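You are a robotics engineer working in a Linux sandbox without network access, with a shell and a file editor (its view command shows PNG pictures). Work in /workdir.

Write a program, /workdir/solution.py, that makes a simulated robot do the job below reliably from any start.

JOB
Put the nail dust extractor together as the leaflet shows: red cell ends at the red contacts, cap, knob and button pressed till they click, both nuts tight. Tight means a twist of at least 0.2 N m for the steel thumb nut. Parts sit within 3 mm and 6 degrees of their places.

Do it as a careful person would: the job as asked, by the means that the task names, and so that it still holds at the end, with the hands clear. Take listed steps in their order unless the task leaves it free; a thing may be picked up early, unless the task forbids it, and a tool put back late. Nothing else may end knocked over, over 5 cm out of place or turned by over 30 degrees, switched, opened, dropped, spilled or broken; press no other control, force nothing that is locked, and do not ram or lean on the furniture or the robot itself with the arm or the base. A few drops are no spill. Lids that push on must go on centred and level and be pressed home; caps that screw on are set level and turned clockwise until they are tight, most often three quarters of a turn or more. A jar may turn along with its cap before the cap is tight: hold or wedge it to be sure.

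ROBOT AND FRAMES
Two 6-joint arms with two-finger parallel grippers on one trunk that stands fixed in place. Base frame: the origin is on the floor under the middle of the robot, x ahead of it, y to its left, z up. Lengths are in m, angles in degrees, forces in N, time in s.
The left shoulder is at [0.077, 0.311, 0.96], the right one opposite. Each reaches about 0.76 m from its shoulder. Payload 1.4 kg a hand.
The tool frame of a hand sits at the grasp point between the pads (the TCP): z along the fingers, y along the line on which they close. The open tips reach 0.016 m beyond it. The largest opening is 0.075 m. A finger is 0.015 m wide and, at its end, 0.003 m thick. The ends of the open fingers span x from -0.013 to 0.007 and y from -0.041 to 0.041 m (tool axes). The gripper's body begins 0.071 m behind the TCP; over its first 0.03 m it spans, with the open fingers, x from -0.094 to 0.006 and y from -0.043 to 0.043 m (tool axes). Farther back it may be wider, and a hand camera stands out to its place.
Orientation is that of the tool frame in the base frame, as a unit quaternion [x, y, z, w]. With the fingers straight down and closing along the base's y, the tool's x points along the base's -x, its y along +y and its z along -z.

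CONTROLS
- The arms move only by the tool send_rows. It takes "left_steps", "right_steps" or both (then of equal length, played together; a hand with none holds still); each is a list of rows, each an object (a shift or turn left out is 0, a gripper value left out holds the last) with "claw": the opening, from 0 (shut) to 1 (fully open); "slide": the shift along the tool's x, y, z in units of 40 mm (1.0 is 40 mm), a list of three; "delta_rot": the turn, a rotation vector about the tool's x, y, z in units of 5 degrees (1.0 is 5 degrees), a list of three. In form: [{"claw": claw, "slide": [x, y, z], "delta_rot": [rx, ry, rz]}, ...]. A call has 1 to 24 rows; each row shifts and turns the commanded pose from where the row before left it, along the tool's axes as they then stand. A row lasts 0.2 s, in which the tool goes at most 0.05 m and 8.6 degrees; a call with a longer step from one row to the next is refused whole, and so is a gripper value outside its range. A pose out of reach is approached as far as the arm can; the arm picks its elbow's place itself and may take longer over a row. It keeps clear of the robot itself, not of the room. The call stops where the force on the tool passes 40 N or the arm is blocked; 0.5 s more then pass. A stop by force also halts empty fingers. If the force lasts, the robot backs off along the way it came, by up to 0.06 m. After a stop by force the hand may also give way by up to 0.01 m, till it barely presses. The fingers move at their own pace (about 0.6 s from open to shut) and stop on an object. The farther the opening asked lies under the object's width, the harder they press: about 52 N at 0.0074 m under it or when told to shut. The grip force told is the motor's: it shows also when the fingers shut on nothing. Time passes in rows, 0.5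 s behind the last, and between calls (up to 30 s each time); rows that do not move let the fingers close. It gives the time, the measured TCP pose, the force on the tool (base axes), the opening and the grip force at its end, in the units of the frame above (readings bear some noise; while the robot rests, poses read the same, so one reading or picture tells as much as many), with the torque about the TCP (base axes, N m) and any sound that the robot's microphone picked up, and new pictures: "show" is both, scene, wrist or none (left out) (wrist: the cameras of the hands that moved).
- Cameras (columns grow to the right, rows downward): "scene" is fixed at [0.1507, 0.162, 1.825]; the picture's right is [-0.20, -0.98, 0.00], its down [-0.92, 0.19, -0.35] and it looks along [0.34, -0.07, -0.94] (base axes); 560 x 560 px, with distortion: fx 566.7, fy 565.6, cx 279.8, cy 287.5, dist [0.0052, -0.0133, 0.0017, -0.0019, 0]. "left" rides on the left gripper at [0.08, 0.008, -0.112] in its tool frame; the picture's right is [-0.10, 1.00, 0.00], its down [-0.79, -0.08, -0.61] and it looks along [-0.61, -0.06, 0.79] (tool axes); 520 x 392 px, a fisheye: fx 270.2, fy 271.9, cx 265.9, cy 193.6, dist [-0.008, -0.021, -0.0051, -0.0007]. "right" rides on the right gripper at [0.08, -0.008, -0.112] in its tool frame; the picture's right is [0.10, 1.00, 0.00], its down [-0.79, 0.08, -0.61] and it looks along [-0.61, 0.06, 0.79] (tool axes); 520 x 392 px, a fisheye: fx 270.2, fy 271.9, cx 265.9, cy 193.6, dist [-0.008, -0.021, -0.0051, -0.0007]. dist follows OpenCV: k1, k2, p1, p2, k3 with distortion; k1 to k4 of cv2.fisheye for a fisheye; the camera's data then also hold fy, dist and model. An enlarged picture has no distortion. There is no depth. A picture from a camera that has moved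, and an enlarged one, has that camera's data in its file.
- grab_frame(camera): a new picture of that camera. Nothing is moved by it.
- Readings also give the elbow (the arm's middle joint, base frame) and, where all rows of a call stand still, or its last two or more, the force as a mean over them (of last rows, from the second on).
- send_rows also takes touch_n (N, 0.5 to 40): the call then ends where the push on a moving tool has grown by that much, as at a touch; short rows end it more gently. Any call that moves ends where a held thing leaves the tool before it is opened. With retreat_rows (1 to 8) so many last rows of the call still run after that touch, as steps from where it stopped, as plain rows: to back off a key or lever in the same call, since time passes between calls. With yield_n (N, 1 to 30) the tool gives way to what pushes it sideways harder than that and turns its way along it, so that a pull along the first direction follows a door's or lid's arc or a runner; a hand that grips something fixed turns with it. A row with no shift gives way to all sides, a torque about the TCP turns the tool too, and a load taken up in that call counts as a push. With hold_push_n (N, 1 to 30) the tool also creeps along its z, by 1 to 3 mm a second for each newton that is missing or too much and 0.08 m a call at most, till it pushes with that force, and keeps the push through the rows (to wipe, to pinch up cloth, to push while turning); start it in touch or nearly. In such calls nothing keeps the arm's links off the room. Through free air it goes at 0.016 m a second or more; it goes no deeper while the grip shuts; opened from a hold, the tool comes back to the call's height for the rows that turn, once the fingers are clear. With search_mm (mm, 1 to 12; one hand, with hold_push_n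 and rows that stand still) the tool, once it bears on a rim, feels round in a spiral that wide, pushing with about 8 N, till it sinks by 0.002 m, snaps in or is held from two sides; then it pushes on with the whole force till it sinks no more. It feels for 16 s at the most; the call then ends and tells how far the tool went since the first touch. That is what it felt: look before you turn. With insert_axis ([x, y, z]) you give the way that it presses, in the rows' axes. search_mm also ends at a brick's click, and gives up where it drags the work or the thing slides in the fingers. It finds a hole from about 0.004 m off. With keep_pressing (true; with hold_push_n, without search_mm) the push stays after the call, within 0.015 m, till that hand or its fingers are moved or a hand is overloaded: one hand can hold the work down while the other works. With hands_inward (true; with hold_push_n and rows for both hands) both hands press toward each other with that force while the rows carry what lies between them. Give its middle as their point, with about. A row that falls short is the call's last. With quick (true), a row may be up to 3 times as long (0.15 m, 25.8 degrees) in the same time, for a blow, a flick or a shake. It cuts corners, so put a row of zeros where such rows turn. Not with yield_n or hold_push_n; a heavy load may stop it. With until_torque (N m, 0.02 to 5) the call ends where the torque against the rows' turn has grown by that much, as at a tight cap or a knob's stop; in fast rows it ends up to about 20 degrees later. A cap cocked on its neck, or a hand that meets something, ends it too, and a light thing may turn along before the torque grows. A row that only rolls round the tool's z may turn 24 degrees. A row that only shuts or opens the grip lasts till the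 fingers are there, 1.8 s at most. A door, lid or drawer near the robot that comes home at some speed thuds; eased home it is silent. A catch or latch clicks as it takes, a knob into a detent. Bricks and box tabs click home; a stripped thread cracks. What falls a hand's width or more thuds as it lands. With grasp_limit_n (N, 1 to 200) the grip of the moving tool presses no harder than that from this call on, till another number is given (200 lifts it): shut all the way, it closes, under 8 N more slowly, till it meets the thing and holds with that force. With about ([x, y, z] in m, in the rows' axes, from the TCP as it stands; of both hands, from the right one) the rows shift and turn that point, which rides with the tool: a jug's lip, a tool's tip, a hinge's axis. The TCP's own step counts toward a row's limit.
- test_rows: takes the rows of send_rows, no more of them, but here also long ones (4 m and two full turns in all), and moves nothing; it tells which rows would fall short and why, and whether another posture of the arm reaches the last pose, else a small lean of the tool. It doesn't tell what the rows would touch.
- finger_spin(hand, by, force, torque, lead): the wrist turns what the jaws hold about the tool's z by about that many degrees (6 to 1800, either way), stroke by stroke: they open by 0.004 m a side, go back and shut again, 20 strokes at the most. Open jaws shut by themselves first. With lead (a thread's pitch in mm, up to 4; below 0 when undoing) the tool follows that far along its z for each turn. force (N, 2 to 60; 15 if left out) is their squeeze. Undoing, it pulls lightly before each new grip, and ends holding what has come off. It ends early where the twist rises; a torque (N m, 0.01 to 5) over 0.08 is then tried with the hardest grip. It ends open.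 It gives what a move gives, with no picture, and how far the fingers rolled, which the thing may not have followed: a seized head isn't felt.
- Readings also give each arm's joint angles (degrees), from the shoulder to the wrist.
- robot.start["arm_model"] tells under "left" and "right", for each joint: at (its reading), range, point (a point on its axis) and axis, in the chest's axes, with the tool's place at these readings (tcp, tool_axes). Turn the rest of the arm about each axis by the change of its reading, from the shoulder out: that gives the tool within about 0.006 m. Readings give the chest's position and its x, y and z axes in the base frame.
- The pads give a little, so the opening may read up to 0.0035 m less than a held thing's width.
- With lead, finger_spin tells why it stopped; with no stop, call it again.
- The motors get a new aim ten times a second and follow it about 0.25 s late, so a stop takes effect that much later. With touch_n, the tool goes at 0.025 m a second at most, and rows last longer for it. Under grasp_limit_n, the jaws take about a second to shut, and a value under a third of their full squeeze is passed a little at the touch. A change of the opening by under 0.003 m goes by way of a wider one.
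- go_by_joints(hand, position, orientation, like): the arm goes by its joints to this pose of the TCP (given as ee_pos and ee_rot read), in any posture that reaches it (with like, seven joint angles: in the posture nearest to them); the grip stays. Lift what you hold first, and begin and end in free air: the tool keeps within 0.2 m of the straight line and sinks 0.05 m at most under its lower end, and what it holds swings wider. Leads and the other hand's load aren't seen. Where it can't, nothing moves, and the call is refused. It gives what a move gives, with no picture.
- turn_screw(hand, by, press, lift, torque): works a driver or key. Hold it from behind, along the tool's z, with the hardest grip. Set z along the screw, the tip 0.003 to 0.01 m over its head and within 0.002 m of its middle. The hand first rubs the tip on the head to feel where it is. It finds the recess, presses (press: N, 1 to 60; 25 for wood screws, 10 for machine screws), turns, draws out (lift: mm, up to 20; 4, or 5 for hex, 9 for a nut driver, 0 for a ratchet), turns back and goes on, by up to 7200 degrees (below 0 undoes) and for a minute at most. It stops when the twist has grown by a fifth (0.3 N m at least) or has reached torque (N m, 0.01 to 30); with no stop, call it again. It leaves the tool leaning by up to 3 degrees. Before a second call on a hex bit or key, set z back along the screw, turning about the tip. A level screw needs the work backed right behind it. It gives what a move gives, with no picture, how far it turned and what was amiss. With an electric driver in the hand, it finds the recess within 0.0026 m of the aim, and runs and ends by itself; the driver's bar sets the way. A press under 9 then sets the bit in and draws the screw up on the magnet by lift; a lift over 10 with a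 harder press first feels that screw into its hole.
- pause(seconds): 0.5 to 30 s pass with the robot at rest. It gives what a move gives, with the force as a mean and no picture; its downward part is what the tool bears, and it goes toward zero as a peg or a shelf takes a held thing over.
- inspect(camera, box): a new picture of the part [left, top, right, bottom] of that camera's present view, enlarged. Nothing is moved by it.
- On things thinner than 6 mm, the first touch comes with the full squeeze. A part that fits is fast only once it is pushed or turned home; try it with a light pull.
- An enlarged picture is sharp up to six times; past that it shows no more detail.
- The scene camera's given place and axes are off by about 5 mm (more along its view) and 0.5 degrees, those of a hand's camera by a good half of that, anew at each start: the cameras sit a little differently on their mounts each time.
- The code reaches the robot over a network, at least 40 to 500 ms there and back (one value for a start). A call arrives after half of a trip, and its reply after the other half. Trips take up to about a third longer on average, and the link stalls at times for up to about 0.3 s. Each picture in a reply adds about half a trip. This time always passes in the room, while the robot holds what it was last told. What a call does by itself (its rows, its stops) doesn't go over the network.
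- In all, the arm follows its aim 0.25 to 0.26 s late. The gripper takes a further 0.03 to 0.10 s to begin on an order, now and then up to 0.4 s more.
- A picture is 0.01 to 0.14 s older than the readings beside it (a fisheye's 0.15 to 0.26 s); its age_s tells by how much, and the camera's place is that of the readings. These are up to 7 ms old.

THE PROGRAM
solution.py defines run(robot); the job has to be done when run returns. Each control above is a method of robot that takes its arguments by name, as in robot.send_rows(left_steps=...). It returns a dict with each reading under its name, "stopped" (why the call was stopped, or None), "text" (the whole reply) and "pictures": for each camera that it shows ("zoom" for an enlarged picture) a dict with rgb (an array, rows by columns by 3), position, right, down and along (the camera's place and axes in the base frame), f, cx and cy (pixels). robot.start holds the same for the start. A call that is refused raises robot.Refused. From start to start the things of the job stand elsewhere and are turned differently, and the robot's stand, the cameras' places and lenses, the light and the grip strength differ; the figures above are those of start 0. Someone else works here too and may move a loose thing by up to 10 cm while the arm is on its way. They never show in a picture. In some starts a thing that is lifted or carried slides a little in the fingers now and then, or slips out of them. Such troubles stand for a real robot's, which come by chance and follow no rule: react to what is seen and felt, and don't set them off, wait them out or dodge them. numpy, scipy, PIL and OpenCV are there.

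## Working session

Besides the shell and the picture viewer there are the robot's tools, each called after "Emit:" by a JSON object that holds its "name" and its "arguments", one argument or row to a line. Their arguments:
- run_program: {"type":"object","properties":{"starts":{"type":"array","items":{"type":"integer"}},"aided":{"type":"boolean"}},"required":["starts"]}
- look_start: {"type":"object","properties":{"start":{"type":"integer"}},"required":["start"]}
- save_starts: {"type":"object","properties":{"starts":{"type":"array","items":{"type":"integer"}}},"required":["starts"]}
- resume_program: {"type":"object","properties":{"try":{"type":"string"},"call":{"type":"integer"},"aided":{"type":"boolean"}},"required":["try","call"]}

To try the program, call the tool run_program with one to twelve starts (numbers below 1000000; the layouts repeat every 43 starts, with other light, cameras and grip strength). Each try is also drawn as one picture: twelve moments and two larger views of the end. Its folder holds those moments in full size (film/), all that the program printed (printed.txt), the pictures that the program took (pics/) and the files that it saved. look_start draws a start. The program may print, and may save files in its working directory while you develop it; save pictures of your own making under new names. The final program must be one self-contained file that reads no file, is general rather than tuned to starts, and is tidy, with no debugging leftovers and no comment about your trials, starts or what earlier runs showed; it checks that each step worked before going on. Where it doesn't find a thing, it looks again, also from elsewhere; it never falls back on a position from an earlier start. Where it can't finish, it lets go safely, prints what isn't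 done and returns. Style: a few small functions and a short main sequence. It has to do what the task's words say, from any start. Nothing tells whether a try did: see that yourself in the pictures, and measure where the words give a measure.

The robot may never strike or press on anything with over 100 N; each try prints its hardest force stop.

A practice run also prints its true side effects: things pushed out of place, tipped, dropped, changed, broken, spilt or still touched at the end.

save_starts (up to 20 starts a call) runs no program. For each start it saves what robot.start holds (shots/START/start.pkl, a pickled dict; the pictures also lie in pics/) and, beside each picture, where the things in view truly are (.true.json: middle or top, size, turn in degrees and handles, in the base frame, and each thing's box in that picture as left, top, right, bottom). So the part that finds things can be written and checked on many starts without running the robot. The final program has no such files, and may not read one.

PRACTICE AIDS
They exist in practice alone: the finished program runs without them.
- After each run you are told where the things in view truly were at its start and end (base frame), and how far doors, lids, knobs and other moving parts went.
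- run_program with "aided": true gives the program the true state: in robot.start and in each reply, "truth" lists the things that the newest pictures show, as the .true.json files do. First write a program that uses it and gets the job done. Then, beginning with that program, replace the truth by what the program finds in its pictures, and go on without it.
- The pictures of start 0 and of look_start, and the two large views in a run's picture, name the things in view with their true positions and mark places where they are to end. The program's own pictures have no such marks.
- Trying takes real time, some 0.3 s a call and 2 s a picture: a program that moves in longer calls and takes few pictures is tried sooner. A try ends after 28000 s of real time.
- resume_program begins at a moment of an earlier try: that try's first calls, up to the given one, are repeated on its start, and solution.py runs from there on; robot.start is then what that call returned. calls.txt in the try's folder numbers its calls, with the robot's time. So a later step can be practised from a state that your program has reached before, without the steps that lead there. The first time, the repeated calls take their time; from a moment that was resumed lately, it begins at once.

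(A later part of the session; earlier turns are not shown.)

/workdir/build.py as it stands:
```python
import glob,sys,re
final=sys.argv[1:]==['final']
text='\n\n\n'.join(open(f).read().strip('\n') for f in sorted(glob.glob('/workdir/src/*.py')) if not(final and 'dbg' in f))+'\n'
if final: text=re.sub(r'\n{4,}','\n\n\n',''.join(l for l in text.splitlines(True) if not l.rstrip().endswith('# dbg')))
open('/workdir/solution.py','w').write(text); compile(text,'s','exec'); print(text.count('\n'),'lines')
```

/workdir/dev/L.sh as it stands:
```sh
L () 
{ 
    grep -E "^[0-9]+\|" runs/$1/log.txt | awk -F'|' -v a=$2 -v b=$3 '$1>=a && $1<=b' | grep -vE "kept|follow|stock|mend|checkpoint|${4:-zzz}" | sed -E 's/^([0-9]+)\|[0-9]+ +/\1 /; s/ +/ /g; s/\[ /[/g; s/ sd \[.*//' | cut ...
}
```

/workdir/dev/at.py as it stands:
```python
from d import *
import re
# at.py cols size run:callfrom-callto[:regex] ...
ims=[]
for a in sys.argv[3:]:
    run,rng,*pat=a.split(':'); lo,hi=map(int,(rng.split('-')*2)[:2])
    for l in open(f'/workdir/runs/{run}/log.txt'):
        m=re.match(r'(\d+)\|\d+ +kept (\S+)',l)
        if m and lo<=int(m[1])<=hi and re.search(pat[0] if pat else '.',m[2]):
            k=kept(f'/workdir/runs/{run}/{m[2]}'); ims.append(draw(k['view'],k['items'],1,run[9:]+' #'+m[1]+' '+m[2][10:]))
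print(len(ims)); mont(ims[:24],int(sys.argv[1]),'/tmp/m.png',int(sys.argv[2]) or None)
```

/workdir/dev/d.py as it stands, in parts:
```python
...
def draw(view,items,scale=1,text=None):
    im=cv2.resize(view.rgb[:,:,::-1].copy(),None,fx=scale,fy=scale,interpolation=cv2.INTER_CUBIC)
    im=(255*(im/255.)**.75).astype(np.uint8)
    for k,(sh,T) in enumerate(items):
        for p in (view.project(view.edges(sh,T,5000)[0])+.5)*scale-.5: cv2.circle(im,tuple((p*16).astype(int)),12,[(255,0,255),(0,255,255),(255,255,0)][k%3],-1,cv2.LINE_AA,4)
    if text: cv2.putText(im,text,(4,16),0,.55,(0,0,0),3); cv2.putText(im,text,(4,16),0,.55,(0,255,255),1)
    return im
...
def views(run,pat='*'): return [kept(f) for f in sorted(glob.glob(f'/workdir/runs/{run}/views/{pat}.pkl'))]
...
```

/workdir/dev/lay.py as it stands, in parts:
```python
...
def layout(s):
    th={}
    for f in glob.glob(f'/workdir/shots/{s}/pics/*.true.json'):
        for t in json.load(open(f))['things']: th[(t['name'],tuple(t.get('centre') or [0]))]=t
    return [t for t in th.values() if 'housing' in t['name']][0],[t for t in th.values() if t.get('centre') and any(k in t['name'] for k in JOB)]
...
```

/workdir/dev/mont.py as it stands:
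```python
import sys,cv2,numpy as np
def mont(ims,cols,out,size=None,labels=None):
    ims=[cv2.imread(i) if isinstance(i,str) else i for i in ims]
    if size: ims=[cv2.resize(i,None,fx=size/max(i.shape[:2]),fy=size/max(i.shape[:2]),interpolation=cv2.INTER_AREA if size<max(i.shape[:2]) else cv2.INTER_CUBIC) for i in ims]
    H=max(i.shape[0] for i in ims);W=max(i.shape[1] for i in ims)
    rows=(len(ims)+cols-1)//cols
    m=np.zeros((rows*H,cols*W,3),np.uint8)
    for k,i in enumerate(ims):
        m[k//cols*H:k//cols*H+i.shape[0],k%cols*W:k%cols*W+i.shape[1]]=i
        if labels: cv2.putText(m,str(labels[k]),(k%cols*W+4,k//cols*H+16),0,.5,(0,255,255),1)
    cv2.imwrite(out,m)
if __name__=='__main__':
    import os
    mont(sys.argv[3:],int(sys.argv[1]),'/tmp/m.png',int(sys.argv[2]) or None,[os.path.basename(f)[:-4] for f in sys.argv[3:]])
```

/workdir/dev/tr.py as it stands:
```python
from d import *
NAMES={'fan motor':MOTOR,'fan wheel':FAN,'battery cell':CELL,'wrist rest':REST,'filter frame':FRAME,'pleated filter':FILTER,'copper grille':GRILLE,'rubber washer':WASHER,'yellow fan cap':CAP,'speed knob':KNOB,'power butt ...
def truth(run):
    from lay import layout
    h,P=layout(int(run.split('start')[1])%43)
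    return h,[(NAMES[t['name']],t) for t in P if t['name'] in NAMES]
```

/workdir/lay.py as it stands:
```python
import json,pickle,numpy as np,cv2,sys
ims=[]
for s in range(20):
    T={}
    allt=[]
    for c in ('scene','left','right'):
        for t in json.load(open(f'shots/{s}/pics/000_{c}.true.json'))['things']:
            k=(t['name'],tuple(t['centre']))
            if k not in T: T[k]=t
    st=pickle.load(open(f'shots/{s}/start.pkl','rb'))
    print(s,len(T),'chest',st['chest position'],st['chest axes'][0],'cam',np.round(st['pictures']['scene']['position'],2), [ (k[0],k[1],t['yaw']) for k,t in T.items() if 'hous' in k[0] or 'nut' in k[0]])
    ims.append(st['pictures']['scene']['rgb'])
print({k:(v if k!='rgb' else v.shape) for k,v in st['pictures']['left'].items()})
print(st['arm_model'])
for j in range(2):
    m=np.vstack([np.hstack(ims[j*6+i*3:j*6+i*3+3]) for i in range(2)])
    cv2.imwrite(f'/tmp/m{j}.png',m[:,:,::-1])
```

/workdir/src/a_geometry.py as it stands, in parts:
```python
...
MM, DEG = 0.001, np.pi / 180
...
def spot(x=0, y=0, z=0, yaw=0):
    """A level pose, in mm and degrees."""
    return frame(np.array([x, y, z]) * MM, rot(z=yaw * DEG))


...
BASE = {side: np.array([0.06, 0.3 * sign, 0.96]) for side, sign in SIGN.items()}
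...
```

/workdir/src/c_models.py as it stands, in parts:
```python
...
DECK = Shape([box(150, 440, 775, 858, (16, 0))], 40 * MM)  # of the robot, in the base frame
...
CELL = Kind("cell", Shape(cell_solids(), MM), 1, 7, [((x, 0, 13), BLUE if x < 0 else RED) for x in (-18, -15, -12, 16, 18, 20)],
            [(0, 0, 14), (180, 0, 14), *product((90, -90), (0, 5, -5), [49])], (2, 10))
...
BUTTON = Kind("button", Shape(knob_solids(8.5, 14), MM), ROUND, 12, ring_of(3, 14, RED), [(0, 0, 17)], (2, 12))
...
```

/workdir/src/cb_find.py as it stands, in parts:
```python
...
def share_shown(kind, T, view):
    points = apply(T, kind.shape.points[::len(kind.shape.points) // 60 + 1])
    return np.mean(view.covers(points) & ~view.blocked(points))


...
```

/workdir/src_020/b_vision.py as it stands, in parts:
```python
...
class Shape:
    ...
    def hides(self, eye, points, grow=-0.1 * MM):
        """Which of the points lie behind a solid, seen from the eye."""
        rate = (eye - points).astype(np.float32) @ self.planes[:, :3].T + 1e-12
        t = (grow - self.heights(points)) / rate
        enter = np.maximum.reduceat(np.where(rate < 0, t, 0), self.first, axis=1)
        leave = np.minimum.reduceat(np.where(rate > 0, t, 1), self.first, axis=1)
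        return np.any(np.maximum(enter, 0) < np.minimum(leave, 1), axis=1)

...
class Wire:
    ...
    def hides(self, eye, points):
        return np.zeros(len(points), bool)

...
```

```bash
cd /workdir; cat > dev/t3.py <<'E'
from d import *
for run,pat in (('021_start10','*relocate_button*'),('021_start2','*relocate_cell*')):
    vs=views(run,pat)[:7]
    ims=[]
    for k in vs:
        v=k['view']; kind=BUTTON if 'button' in pat else CELL
        T=k['prior']
        print(k['name'],'eye',v.eye*1e3,'part',T[:3,3]*1e3,'deck hides',DECK.hides(v.eye,T[None,:3,3],8*MM),DECK.hides(v.eye,T[None,:3,3]), 'share',share_shown(kind,T,v), len(k['items']))
        ims.append(draw(v,[(kind.shape,T),(DECK,spot())],1,k['name']))
    globals()['I'+run[-1]]=ims
mont(I0[:4]+I2[2:6],4,'/tmp/m.png',380)
E
cd dev; python t3.py; cat body.py | head -40
```

```text
start10 105_relocate_button eye [120.47 128.26 983.13] part [185.63 124.49 745.47] deck hides [ True] [ True] share 0.0 0
start10 106_relocate_button eye [ 193.52  124.74 1074.51] part [185.63 124.49 745.47] deck hides [False] [False] share 1.0 2
start10 107_relocate_button eye [111.75 128.55 977.17] part [182.25 120.02 741.53] deck hides [ True] [ True] share 0.0 0
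start10 108_relocate_button eye [ 191.43  119.11 1028.13] part [182.25 120.02 741.53] deck hides [False] [False] share 1.0 2
start10 109_relocate_button eye [110.59 128.05 975.58] part [182.34 120.27 740.8 ] deck hides [ True] [ True] share 0.0 0
start10 110_relocate_button eye [ 192.07  118.08 1030.51] part [182.34 120.27 740.8 ] deck hides [False] [False] share 1.0 2
start10 111_relocate_button eye [123.19 127.82 981.39] part [182.55 120.31 740.43] deck hides [ True] [ True] share 0.0 0
start2 065_relocate_cell eye [339.49 -77.13 981.26] part [ 346.55 -150.02  746.07] deck hides [False] [False] share 1.0 2
start2 080_relocate_cell eye [264.98 -38.   913.92] part [ 199.65 -157.84  740.49] deck hides [False] [False] share 1.0 1
start2 081_relocate_cell eye [ 121.86 -108.53  980.63] part [ 189.26 -153.6   744.68] deck hides [ True] [ True] share 0.03389830508474576 0
start2 082_relocate_cell eye [ 225.96   -5.14 1034.4 ] part [ 189.26 -153.6   744.68] deck hides [False] [False] share 1.0 2
start2 083_relocate_cell eye [ 122.89 -109.37  977.69] part [ 191.31 -153.45  744.73] deck hides [ True] [ True] share 0.06779661016949153 0
start2 084_relocate_cell eye [ 228.39   -6.89 1033.92] part [ 191.31 -153.45  744.73] deck hides [False] [False] share 1.0 2
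start2 085_relocate_cell eye [ 123.16 -109.14  978.23] part [ 191.16 -153.49  744.31] deck hides [ True] [ True] share 0.06779661016949153 0
from d import *
from scipy.optimize import least_squares
D,free=pickle.load(open('/tmp/body.pkl','rb')); D=np.array(D); free=np.array(free)
def gap(p,T):
    S=p[:-8].reshape(-1,4); x1,y1,z0,z1,r,zb,_,_=p[-8:]
    c=np.einsum('nij,kj->nki',T[:,:3,:3],S[:,:3])+T[:,None,:3,3]*1e3
    d=np.stack([c[...,0]-x1,np.abs(c[...,1])-y1,np.maximum(z0-c[...,2],c[...,2]-z1)],-1)
    deck=norm(np.maximum(d,0),axis=-1)+np.minimum(d.max(-1),0)
    e=np.stack([np.hypot(c[...,0]-60,c[...,1]-300)-r,c[...,2]-zb],-1)
    base=norm(np.maximum(e,0),axis=-1)+np.minimum(e.max(-1),0)
    return (np.minimum(deck,base)-S[:,3]).min(1)
best=None; rng=np.random.default_rng(0)
for k in range(12):
    p0=np.r_[80,0,-115,35, -44,0,-130,45, -44,0,-200,45, -44,30,-75,30, -44,-30,-75,30, -5,30,-5,15,-5,-30,-5,15, 140,420,800,850,50,990,0,0.]
    p1=p0+rng.normal(size=len(p0))*8*(k>0)
    f=lambda p:np.r_[gap(p,D),np.minimum(gap(p,free),0),(p-p0)*.05]
    r=least_squares(f,p1,loss='soft_l1',f_scale=2)
    if best is None or r.cost<best.cost: best=r
p=best.x; print(p[:-8].reshape(-1,4).round(),p[-8:].round()); g=gap(p,D); print(np.percentile(g,[0,2,10,50,90,98,100]),np.percentile(gap(p,free),[0,5]))
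for i in np.argsort(-g)[:8]: print(g[i].round(),D[i,:3,3],inverse('left',D[i])/DEG)
```

View /tmp/m.png

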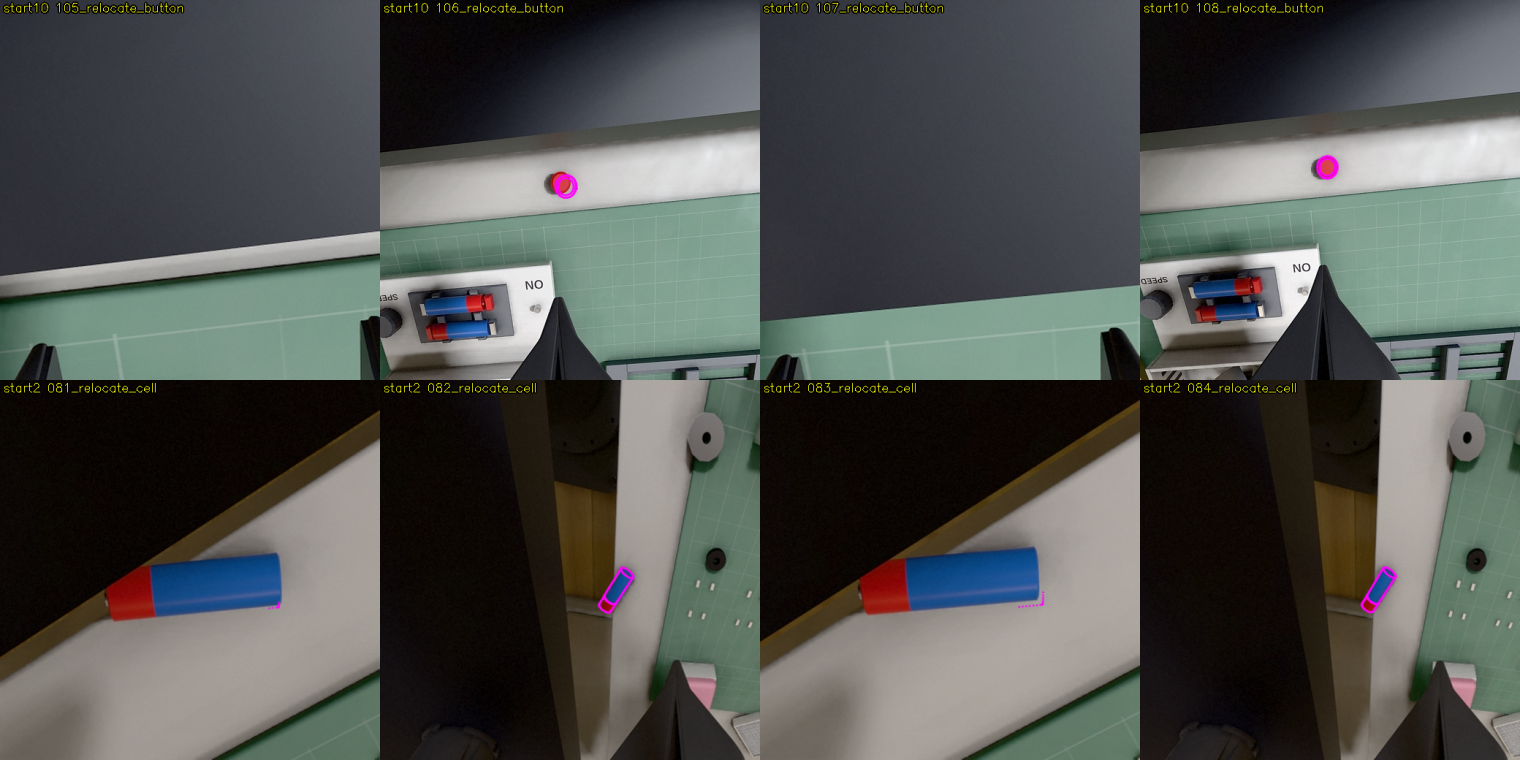

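```bash
cd /workdir; . dev/L.sh; echo "--4"; W=170 L 021_start4 1225 1300 | head -50; echo "--16"; W=170 L 021_start16 700 800 'sink|push|at ' | head -50; grep -h "TRUTH" runs/021_start4/log.txt | grep -i nut | head -5;  grep -h "TRUTH" runs/021_start16/log.txt | grep -i washer | head -5
```

```text
--4
1228 ===== nut
1228 plan nut right seat cost 2.57 tilt 5.00 25.50 41.50 41.50 [50. 20. 136. 15. 2. 24.] [22. 39. 80. 54. 5. 37.]
1234 TRUTH extractor housing (0.423, -0.08, 0.798) -94.00 0 
1234 TRUTH fan motor (0.468, -0.082, 0.775) -94.00 0 
1234 TRUTH fan wheel (0.468, -0.082, 0.781) -158.00 0 
1234 TRUTH filter frame (0.468, -0.084, 0.814) -94.00 0 
1234 TRUTH pleated filter (0.465, -0.119, 0.816) 86.00 0 
1234 TRUTH pleated filter (0.469, -0.05, 0.816) -94.00 0 
1234 TRUTH copper grille (0.468, -0.083, 0.828) -94.00 0 
1234 TRUTH rubber washer (0.463, -0.157, 0.832) 127.00 0 
1234 TRUTH rubber washer (0.472, -0.009, 0.832) -44.00 0 
1234 TRUTH yellow fan cap (0.468, -0.082, 0.796) 71.00 0 
1234 TRUTH speed knob (0.341, -0.144, 0.781) 12.00 0 
1234 TRUTH power button (0.349, -0.006, 0.779) -66.00 0 
1234 TRUTH steel thumb nut (0.472, -0.009, 0.843) 147.00 0 
1234 relocated nut 0.56 [2.51 -2.62 2.09 16.42 -0.83 0.77] z 747.74 tilt 16.77
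1234 plan nut right seat cost 2.43 tilt 10.00 25.50 49.50 41.50 [40. 8. 154. -5. 20. 47.] [20. 35. 86. 47. 6. 23.]
1241 relocated nut 0.56 [-0.69 -0.01 0.91 -7.85 -1.74 -1. ] z 748.65 tilt 10.05
1241 plan nut right seat cost 2.47 tilt 5.00 25.50 49.50 41.50 [48. 12. 146. 5. 7. 41.] [22. 39. 80. 54. 5. 37.]
1245 relocated nut 0.45 [0.5 1.64 -3.12 14.85 2.76 1.81] z 745.53 tilt 23.56
1245 plan nut right seat cost 2.52 tilt 0.00 25.50 41.50 41.50 [41. 11. 151. -2. 18. 47.] [23. 43. 74. 61. 2. 36.]
1252 relocated nut 0.54 [0.31 -1.54 1.59 -11.42 -3.16 -1.84] z 747.12 tilt 13.27
1252 plan nut right seat cost 2.49 tilt 0.00 25.50 49.50 41.50 [49. 14. 145. 6. 6. 40.] [23. 43. 74. 61. 2. 36.]
1256 relocated nut 0.49 [-0.53 2.93 -4.71 11.04 4.23 2.03] z 742.41 tilt 23.09
1256 plan nut right seat cost 2.42 tilt 0.00 25.50 41.50 41.50 [41. 12. 150. -2. 19. 47.] [23. 43. 74. 61. 2. 36.]
1263 relocated nut 0.53 [0.43 -2.54 2.96 -10.91 -3.96 -1.92] z 745.37 tilt 13.27
1263 plan nut right seat cost 2.69 tilt 0.00 25.50 41.50 41.50 [47. 15. 143. 6. 6. 27.] [23. 43. 74. 61. 2. 36.]
1267 relocated nut 0.47 [-0.35 0.75 0.27 9.31 2.42 1.43] z 745.64 tilt 21.64
1267 plan nut right seat cost 2.56 tilt 0.00 25.50 41.50 41.50 [43. 11. 150. -1. 16. 46.] [23. 43. 74. 61. 2. 36.]
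1274 relocated nut 0.56 [-1.1 -2.68 0.15 -21.36 2.19 -0.23] z 745.79 tilt 0.64
1274 plan nut right seat cost 2.91 tilt 20.00 25.50 41.50 41.50 [42. 12. 146. 5. 17. 46.] [19. 26. 100. 33. 11. 24.]
1282 relocated nut 0.58 [0.18 -1.05 -1.05 -1.85 -0.48 0. ] z 744.73 tilt 1.91
1282 plan nut right seat cost 3.04 tilt 5.00 25.50 35.50 41.50 [48. 21. 135. 18. 5. 27.] [22. 39. 80. 54. 5. 37.]
1286 relocated nut 0.52 [1.13 3.1 1.65 17.95 -1.66 -0. ] z 746.39 tilt 18.03
1286 plan nut right seat cost 2.38 tilt 0.00 25.50 41.50 41.50 [44. 13. 147. 4. 14. 45.] [23. 43. 74. 61. 2. 36.]
1293 relocated nut 0.55 [-0.93 -3.03 -0.11 -18.95 0.78 -0.32] z 746.28 tilt 1.36
1293 plan nut right seat cost 2.14 tilt 5.00 25.50 41.50 41.50 [49. 20. 135. 18. 6. 41.] [22. 39. 80. 54. 5. 37.]
--16
705 TRUTH rubber washer (0.458, 0.045, 0.832) -170.00 0 
705 housing left 0.59 [-0.49 0.8 -0.48 0.07 -0.02 -0.1 ]
706 rise 0.11 0.65 0.71
706 ===== washer
711 relocated washer 0.60 [0.21 -0.42 -4.1 3.15 -12.48 0.96] z 744.62 tilt 17.62
714 relocated washer 0.48 [-2.77 -3.46 10.54 11.08 8.25 3.55] z 755.16 tilt 14.93
717 relocated washer 0.67 [2.52 2.23 -8.98 -10.89 -9.91 -3.87] z 746.18 tilt 19.30
720 relocated washer 0.66 [0.53 0.74 -0.05 0.2 -1.61 0.06] z 746.13 tilt 20.92
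722 check_place washer 0.57 [-1.5 0.42 -0.76 0.28 1.97 0.12] shown 1.00
725 check_place washer 0.56 [0.59 -0.53 -0.37 -0.41 0.32 -0.14] shown 1.00
734 TROUBLE the hand does not get to its place
741 relocated washer 0.50 [-1.61 -2.64 10.91 12.65 4.48 4.29] z 755.92 tilt 19.53
744 relocated washer 0.67 [2.57 2.2 -10.25 -12.43 -5.13 -4.4 ] z 745.67 tilt 19.29
747 relocated washer 0.46 [-3.46 -2.27 9.83 9.77 11. 3.53] z 755.50 tilt 13.54
750 relocated washer 0.67 [3.02 2.44 -9.99 -10.05 -9.63 -3.3 ] z 745.51 tilt 17.91
753 relocated washer 0.46 [-2.63 -2.52 10.79 10.29 11.06 3.39] z 756.30 tilt 12.93
756 relocated washer 0.65 [2.83 2.54 -10.72 -10.11 -11.64 -3.48] z 745.58 tilt 18.49
759 relocated washer 0.50 [-3.25 -1.69 9.43 11.88 8.2 4.05] z 755.01 tilt 16.42
762 relocated washer 0.67 [3.24 1.62 -9.58 -11.85 -8.85 -4.19] z 745.43 tilt 19.15
765 relocated washer 0.52 [0.05 0.7 1.08 0.3 -0.41 0.1 ] z 746.52 tilt 19.57
767 check_place washer 0.54 [-1.28 0.37 -1.07 -0.27 0.91 -0.08] shown 1.00
770 check_place washer 0.58 [-0.09 0.01 -0.13 -0.28 0.7 -0.09] shown 1.00
778 settled [-0.09 1. 1.59 0.52 -0.51 -0.06]
779 closed 17.30 19
781 TRUTH rubber washer (0.249, -0.002, 0.777) -136.00 20 
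781 study_hold washer 0.58 [0.08 0.09 0.33 1.36 -1.47 0.43] shown 0.67
784 TRUTH rubber washer (0.46, -0.104, 0.883) 103.00 1 
784 study_hold washer 0.74 [-0.29 0.2 0.75 -0.11 -0.03 -0. ] shown 0.67
785 housing right 0.58 [-1.76 -0.1 -0.78 -0.08 0.07 -0.02]
787 TRUTH rubber washer (0.458, -0.104, 0.863) 103.00 1 
788 guide 0.31 [-0.76 0.82 -0. -0. -0. -0.07]
790 TRUTH rubber washer (0.458, -0.103, 0.863) 103.00 1 
791 guide 0.49 [-1.01 -0.13 -0. 0. -0. -0.31]
794 guide 0.27 [0.41 0.07 0. -0. 0. 0.13]
6|2 TRUTH steel thumb nut (0.373, -0.213, 0.752) -125.00 0 
998|201 TRUTH steel thumb nut (0.371, -0.213, 0.782) -125.00 0 
1001|201 TRUTH steel thumb nut (0.457, -0.009, 0.88) -50.00 1 
1004|201 TRUTH steel thumb nut (0.459, -0.007, 0.864) -51.00 0 
1011|201 TRUTH steel thumb nut (0.458, -0.008, 0.861) -50.00 1 
6|2 TRUTH rubber washer (0.248, -0.003, 0.747) -137.00 19 
6|2 TRUTH rubber washer (0.282, 0.142, 0.75) 173.00 0 
650|110 TRUTH rubber washer (0.283, 0.142, 0.78) 173.00 0 
653|110 TRUTH rubber washer (0.458, 0.043, 0.882) -171.00 0 
656|110 TRUTH rubber washer (0.459, 0.044, 0.861) -171.00 1 
```

```bash
cd /workdir/dev; python at.py 6 260 021_start4:1228-1262 021_start16:706-750:'relocate|check_place|study_hold'
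```

```text
18
```

View /tmp/m.png

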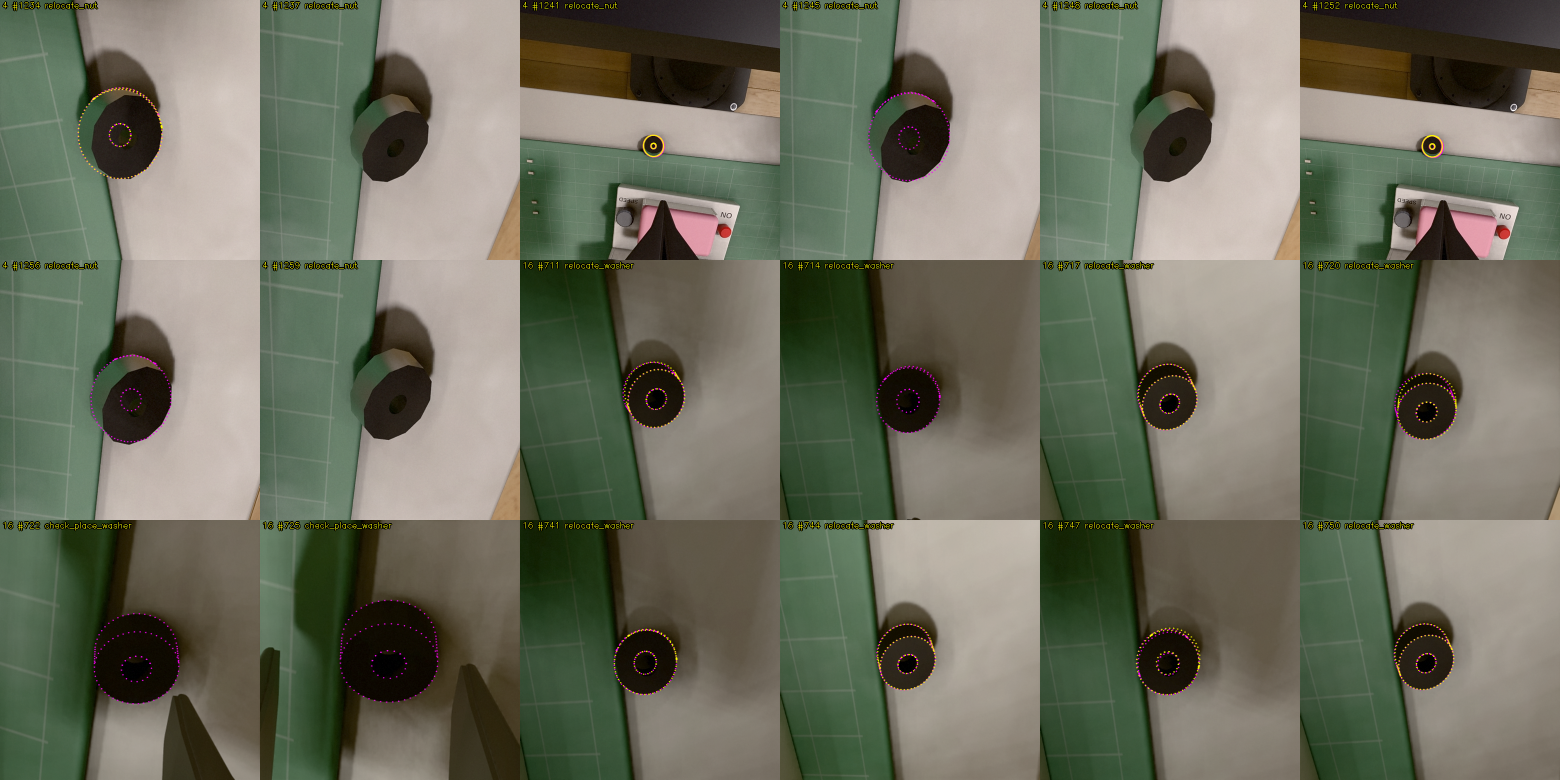

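Emit:
{"name": "save_starts", "arguments": {
  "starts": [20,21,22,23,24,25,26,27,28,29,30,31,32,33,34,35,36,37,38,39]
}}

```text
shots/20: start.pkl, pics/000_scene.true.json, pics/000_right.true.json, pics/000_left.true.json
shots/21: start.pkl, pics/000_scene.true.json, pics/000_right.true.json, pics/000_left.true.json
shots/22: start.pkl, pics/000_scene.true.json, pics/000_right.true.json, pics/000_left.true.json
shots/23: start.pkl, pics/000_scene.true.json, pics/000_right.true.json, pics/000_left.true.json
shots/24: start.pkl, pics/000_scene.true.json, pics/000_right.true.json, pics/000_left.true.json
shots/25: start.pkl, pics/000_scene.true.json, pics/000_right.true.json, pics/000_left.true.json
shots/26: start.pkl, pics/000_scene.true.json, pics/000_right.true.json, pics/000_left.true.json
shots/27: start.pkl, pics/000_scene.true.json, pics/000_right.true.json, pics/000_left.true.json
shots/28: start.pkl, pics/000_scene.true.json, pics/000_right.true.json, pics/000_left.true.json
shots/29: start.pkl, pics/000_scene.true.json, pics/000_right.true.json, pics/000_left.true.json
shots/30: start.pkl, pics/000_scene.true.json, pics/000_right.true.json, pics/000_left.true.json
shots/31: start.pkl, pics/000_scene.true.json, pics/000_right.true.json, pics/000_left.true.json
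shots/32: start.pkl, pics/000_scene.true.json, pics/000_right.true.json, pics/000_left.true.json
shots/33: start.pkl, pics/000_scene.true.json, pics/000_right.true.json, pics/000_left.true.json
shots/34: start.pkl, pics/000_scene.true.json, pics/000_right.true.json, pics/000_left.true.json
shots/35: start.pkl, pics/000_scene.true.json, pics/000_right.true.json, pics/000_left.true.json
shots/36: start.pkl, pics/000_scene.true.json, pics/000_right.true.json, pics/000_left.true.json
shots/37: start.pkl, pics/000_scene.true.json, pics/000_right.true.json, pics/000_left.true.json
shots/38: start.pkl, pics/000_scene.true.json, pics/000_right.true.json, pics/000_left.true.json
shots/39: start.pkl, pics/000_scene.true.json, pics/000_right.true.json, pics/000_left.true.json
```

Emit:
{"name": "save_starts", "arguments": {
  "starts": [40,41,42]
}}

```text
shots/40: start.pkl, pics/000_scene.true.json, pics/000_right.true.json, pics/000_left.true.json
shots/41: start.pkl, pics/000_scene.true.json, pics/000_right.true.json, pics/000_left.true.json
shots/42: start.pkl, pics/000_scene.true.json, pics/000_right.true.json, pics/000_left.true.json
```

```bash
cd /workdir; cat dev/lay.py dev/q1.py; ls shots | wc -l
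```

```text
from d import *
JOB=('fan','cell','rest','filter','grille','washer','knob','button','nut')
def layout(s):
    th={}
    for f in glob.glob(f'/workdir/shots/{s}/pics/*.true.json'):
        for t in json.load(open(f))['things']: th[(t['name'],tuple(t.get('centre') or [0]))]=t
    return [t for t in th.values() if 'housing' in t['name']][0],[t for t in th.values() if t.get('centre') and any(k in t['name'] for k in JOB)]
if __name__=='__main__':
  for s in range(20):
    h,P=layout(s); c=np.array(h['centre'][:2])
    D=lambda p,side:norm(np.array(p[:2])-BASE[side][:2])
    far=sorted([(min(D(t['centre'],'left'),D(t['centre'],'right')),t['name'][-6:]) for t in P])[::-1][:3]
    near=sorted([(t['centre'][0],t['name'][-6:]) for t in P])[:2]
    print(s,(c*100).round(),'seat L %.2f R %.2f'%(D(c+[.045,0],'left'),D(c+[.045,0],'right')),'studs R %.2f %.2f'%(D(c+[.045,.074],'right'),D(c+[.045,-.074],'right')),' '.join('%s %.2f'%(n,d) for d,n in far),'|',' '.join('%s %.2f'%(n,d) for d,n in near))
from tr import *
from lay import layout
from types import SimpleNamespace as NS
def fake(s,seed=0):
    st=pickle.load(open(f'/workdir/shots/{s}/start.pkl','rb')); b=Bench(NS(start=st)); h,P=layout(s)
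    b.calibration.housing=spot(h['centre'][0]*1e3,h['centre'][1]*1e3,746,h['yaw']+90)
    pic=st['pictures']['scene']; v=View(pic,camera_pose(pic)); b.mat=spot_mat(v,b.housing); b.mat[:3,:3]=rot(z=yaw_of(b.mat)); b.mat[2,3]=MAT_TOP
    b.home=b.housing
    rng=np.random.default_rng(s*100+seed)
    for side in SIGN: b.calibration.errors[side][:6]=rng.normal(0,1.8*DEG,6)
    for t in P:
        if t['name'] in NAMES:
            k=NAMES[t['name']]; c=np.array(t['centre'])*1e3
            T=spot(c[0],c[1],c[2]-t['size'][2]*500,t['yaw']+(0 if k is CELL else 90))
            lv=b.level(apply(T,k.shape.points*[.9,.9,0])); T[2,3]=lv.max()
            b.loose.append(Part(k,T))
    return b
if __name__=='__main__':
  for s in map(int,sys.argv[1:]):
    b=fake(s); out=[]; t0=time.process_time()
    for step in STEPS:
        if not any(p.kind is step.kind for p in b.loose): b.loose.append(Part(step.kind,next(free_spots(b,Part(step.kind,np.eye(4))))))
        tag=''; t1=time.process_time()
        for k in range(6):
            pl=next_move(b,step)
            if pl.cost==np.inf: tag+=' FAIL'; break
            tag+=' %s%.0f%s%d'%(pl.action[:2],pl.cost,pl.arm.side[0],round(180-tilt_of(pl.pick)/DEG))
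            if pl.action!='shove' and norm(offset(nearest_turn(step.kind,pl.part.pose,pl.pick@inv(pl.hold)),pl.pick@inv(pl.hold))[3:])>.1: tag+='K'
            if pl.action=='seat': break
            if pl.part.kind not in KINDS: b.calibration.housing=pl.end; tag+='H'+str((offset(pl.end,b.home)*U)[[0,1,5]].round())
            pl.part.pose=pl.end if pl.action=='shove' else pl.put@inv(pl.hold)
        if k or pl.cost>4 or 'FAIL' in tag: out.append('%s:%s(%.0fs)'%(step.kind.name[:3],tag,time.process_time()-t1))
        b.loose.remove(pl.part or [p for p in b.loose if p.kind is step.kind][0]); b.set_placed({**b.placed,step:step.seat})
    print(s,'%.0fs'%(time.process_time()-t0),' | '.join(out),flush=True)
43
```

```bash
cd /workdir; python build.py; cp -r src src_021; cd dev; (timeout 1500 python q1.py $(seq 20 42) > /tmp/q1_new.txt 2>&1 &) ; cat > t4.py <<'E'
from lay import *
ims=[]
for s in range(20,43):
    h,P=layout(s); c=np.array(h['centre'][:2])
    D=lambda p,side:norm(np.array(p[:2])-BASE[side][:2])
    far=sorted([(min(D(t['centre'],'left'),D(t['centre'],'right')),t['name'][-6:]) for t in P])[::-1][:2]
    near=sorted([(t['centre'][0],t['name'][-6:]) for t in P])[:1]
    print(s,(c*100).round(),'yaw',h['yaw']+90,len(P),' '.join('%s %.2f'%(n,d) for d,n in far),'|',' '.join('%s %.2f'%(n,d) for d,n in near),'tilt',[(t['name'][-6:],t['tilt']) for t in P if t['tilt']>7])
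    im=cv2.imread(glob.glob(f'/workdir/shots/{s}/pics/000_scene.png')[0]); im=im[130:480,20:540].copy(); cv2.putText(im,str(s),(4,26),0,1,(0,0,255),2); ims.append(im)
mont(ims,5,'/tmp/m.png',390)
E
python t4.py
```

```text
1997 lines
20 [41.  7.] yaw 0.0 15 filter 0.50 filter 0.49 | washer 0.23 tilt [('y cell', 27)]
21 [36. -3.] yaw 0.0 15 filter 0.44 filter 0.41 |  motor 0.20 tilt [(' motor', 12), ('button', 86)]
22 [46.  7.] yaw 0.0 15 washer 0.63 filter 0.52 | y cell 0.26 tilt [(' wheel', 9), ('y cell', 25)]
23 [46. -8.] yaw 0.0 15 filter 0.53 filter 0.52 | washer 0.28 tilt []
24 [52.  3.] yaw -1.0 15 filter 0.57 grille 0.54 | y cell 0.30 tilt [('y cell', 179), ('washer', 33)]
25 [51.  2.] yaw 0.0 15 filter 0.56 grille 0.53 | y cell 0.33 tilt [('y cell', 51), ('washer', 36)]
26 [40.  1.] yaw 0.0 15 filter 0.49 filter 0.44 | button 0.21 tilt []
27 [41. 10.] yaw 0.0 15 washer 0.53 filter 0.49 | washer 0.22 tilt [(' wheel', 9), ('y cell', 12), ('filter', 11), ('button', 23)]
28 [57. -3.] yaw 0.0 15 filter 0.74 filter 0.65 | washer 0.38 tilt [(' motor', 14)]
29 [47.  7.] yaw 1.0 15 filter 0.57 filter 0.53 | button 0.28 tilt [('y cell', 19), ('filter', 10), ('washer', 39)]
30 [42.  4.] yaw 0.0 15 filter 0.46 grille 0.45 |  motor 0.24 tilt [('y cell', 113), ('y cell', 113)]
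31 [38. -3.] yaw 1.0 15 filter 0.47 filter 0.44 | washer 0.18 tilt [('y cell', 13)]
32 [37.  6.] yaw 0.0 15 washer 0.43 filter 0.42 |  motor 0.21 tilt [(' motor', 13)]
33 [51.  2.] yaw 0.0 15 washer 0.63 filter 0.63 | button 0.32 tilt []
34 [51. -3.] yaw 0.0 15 filter 0.62  frame 0.53 | washer 0.32 tilt []
35 [50. -6.] yaw 178.0 15 filter 0.57  frame 0.55 | washer 0.31 tilt [(' motor', 11), ('y cell', 157), ('y cell', 90)]
36 [46.  7.] yaw 0.0 15 filter 0.49 filter 0.49 | y cell 0.28 tilt [(' motor', 11), ('y cell', 147)]
37 [57.  4.] yaw 0.0 15 filter 0.63 grille 0.58 | button 0.37 tilt []
38 [46.  7.] yaw 0.0 15 filter 0.54  frame 0.49 | button 0.28 tilt [(' wheel', 8)]
39 [48. -2.] yaw 0.0 15 filter 0.54 filter 0.50 |  motor 0.28 tilt [('filter', 9)]
40 [51.  7.] yaw 0.0 15 filter 0.54 grille 0.54 | y cell 0.32 tilt [('y cell', 152)]
41 [37. -5.] yaw 0.0 15  motor 0.45  frame 0.40 | washer 0.18 tilt [(' wheel', 9)]
42 [46. -3.] yaw 0.0 15 filter 0.53 filter 0.52 | mb nut 0.26 tilt [('y cell', 137)]
```

View /tmp/m.png

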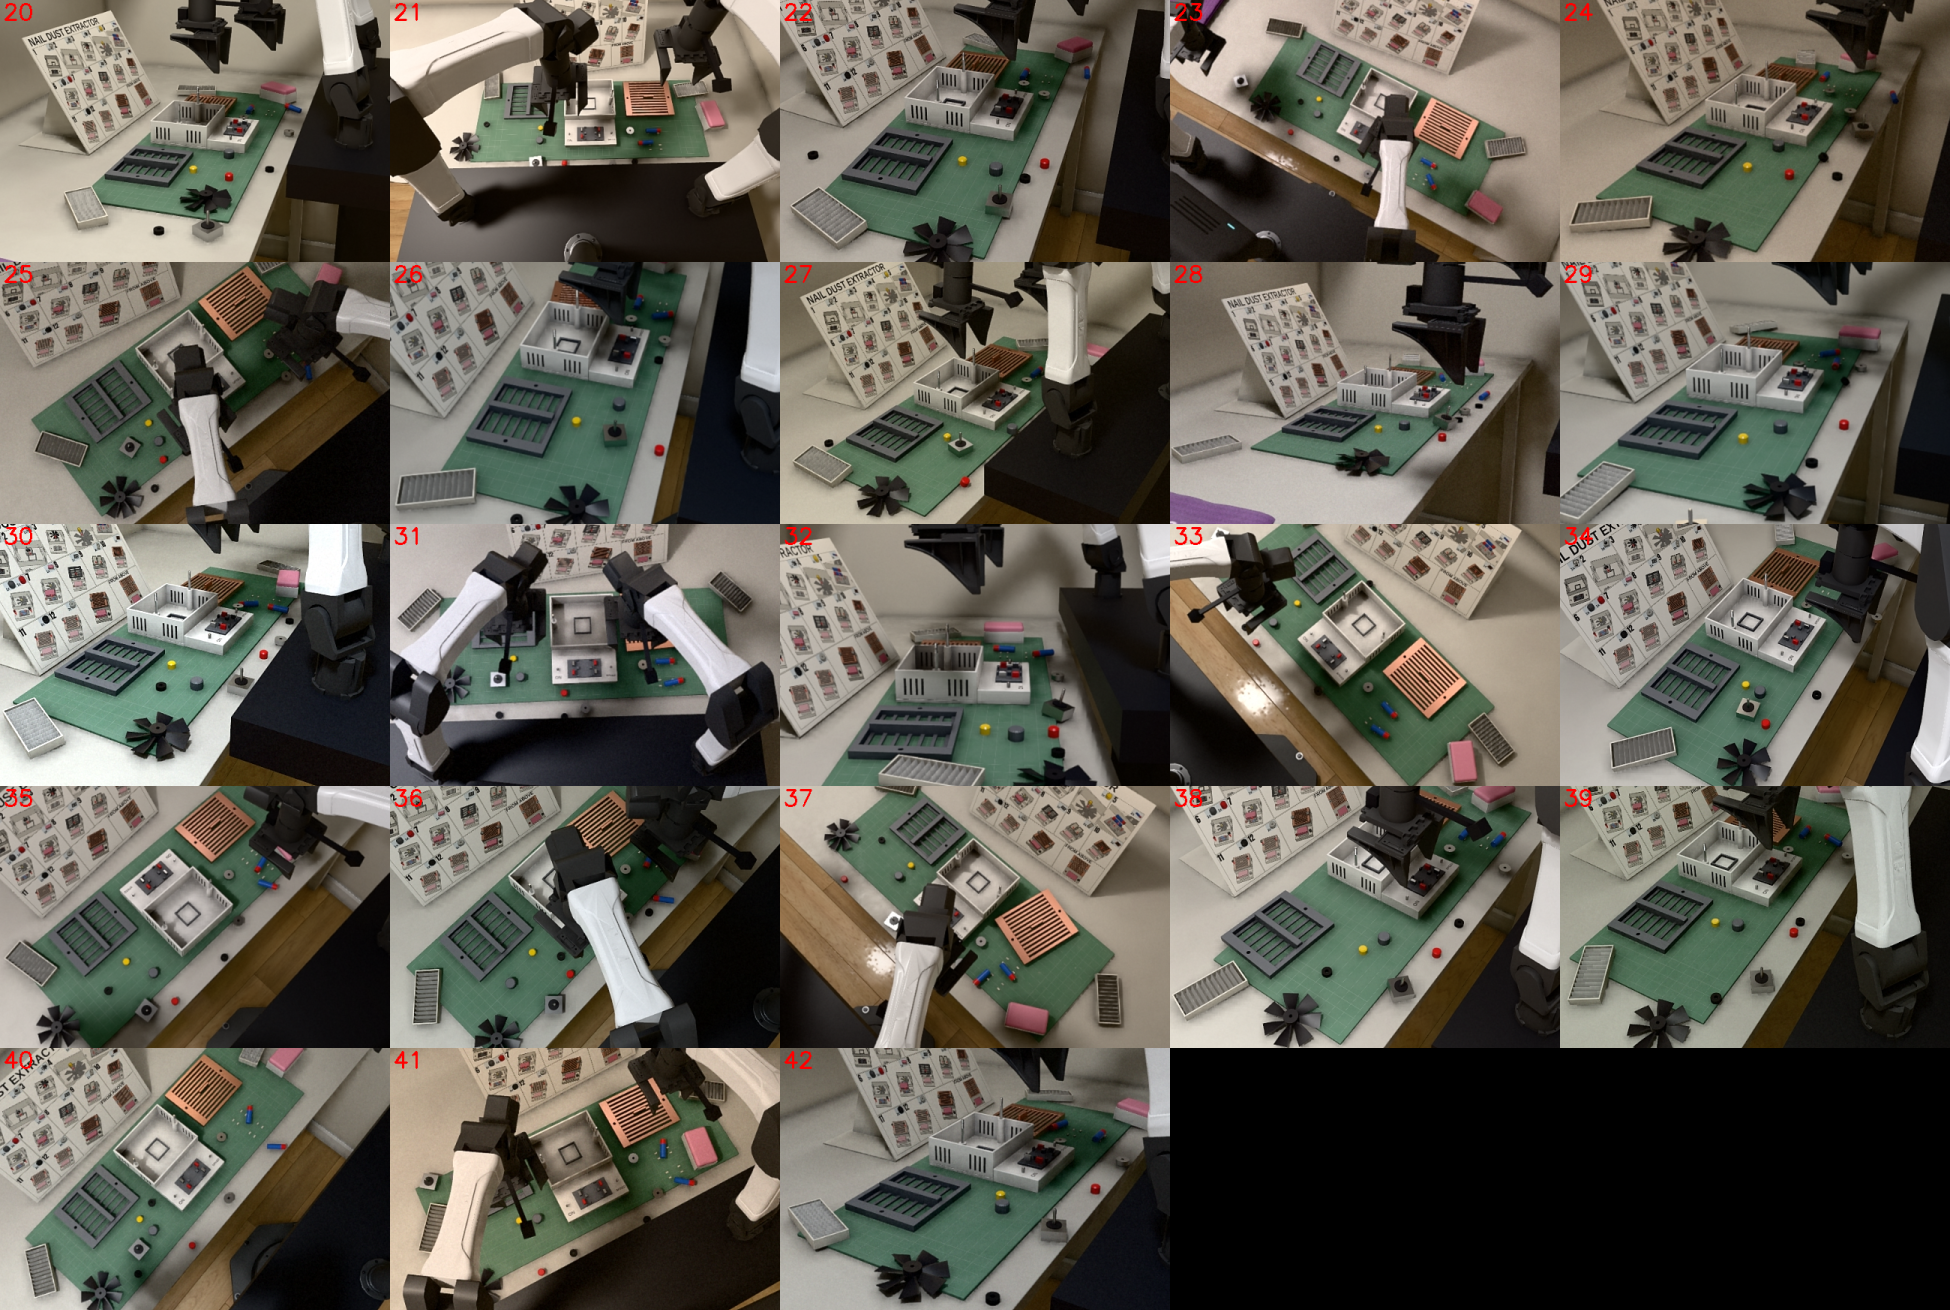

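```bash
cd /workdir; grep -hE "TROUBLE|GIVEN|lost" runs/021_*/log.txt runs/017_*/log.txt | sed -E 's/^[0-9]+\|[0-9]+ +//; s/[0-9.]+/N/g' | cut -c1-100 | sort | uniq -c | sort -rn; grep -E "STOP" runs/021_*/log.txt | grep -v torque | sed 's/runs.021_//; s/log.txt//' | cut -c1-200; grep -hE "TEXT" runs/021_*/log.txt | sed -E 's/^[0-9]+\|[0-9]+ +//; s/-?[0-9.]+/N/g' | cut -c1-120 | sort | uniq -c | sort -rn | head -20; cat /tmp/q1_new.txt
```

```text
     27 TROUBLE the fingers have missed the nut
     13 TROUBLE the hand does not get to its place
      9 GIVEN UP wall clock N
      7 TROUBLE the right arm was stopped: out of reach
      4 lost button
      4 TROUBLE the left arm was stopped: stopped in row N (left hand): the held thing left the tool; the co
      4 TROUBLE the grille does not sit well in the fingers
      3 TROUBLE the grille does not go in
      2 TROUBLE the washer does not go in
      2 TROUBLE the motor does not sit well in the fingers
      2 TROUBLE the fingers have missed the filter
      2 TROUBLE a place is out of reach
      2 GIVEN UP the cell could not be fitted
      2 GIVEN UP no grille is found within reach
      1 TROUBLE the nut does not sit well in the fingers
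      1 TROUBLE the left arm was stopped: stopped in row N (left hand): the force on the tool passed its lim
      1 TROUBLE the left arm was stopped: out of reach
      1 TROUBLE the housing is not seen
      1 TROUBLE the grille has slipped out of the fingers
      1 TROUBLE the frame has slipped out of the fingers
      1 GIVEN UP the nut could not be fitted
      1 GIVEN UP the button could not be fitted
      1 GIVEN UP no washer is found within reach
      1 GIVEN UP no filter is found within reach
      1 GIVEN UP no button is found within reach
      1 GIVEN UP a nut does not get tight
start12/:67|37 left STOP stopped in row 9 (left hand): the held thing left the tool; the commanded pose is now the measured one
start12/:844|109 left STOP stopped in row 10 (left hand): the held thing left the tool; the commanded pose is now the measured one
start15/:73|41 left STOP stopped in row 9 (left hand): the held thing left the tool; the commanded pose is now the measured one
start19/:719|86 right STOP stopped in row 1 (right hand): the held thing left the tool; the commanded pose is now the measured one
start2/:533|508 left STOP stopped in row 10 (left hand): the held thing left the tool; the commanded pose is now the measured one
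start2/:555|510 left STOP stopped in row 1 (left hand): the held thing left the tool; the commanded pose is now the measured one
start4/:788|106 left STOP stopped in row 8 (left hand): the force on the tool passed its limit at 40 N (the readings are from after the stop); the commanded pose is now the measured one
     33 TEXT heard: snap
      1 TEXT left hand out of reach, approached as far as the arm can: row N (row N: the arm would meet the robot's body; short 
```

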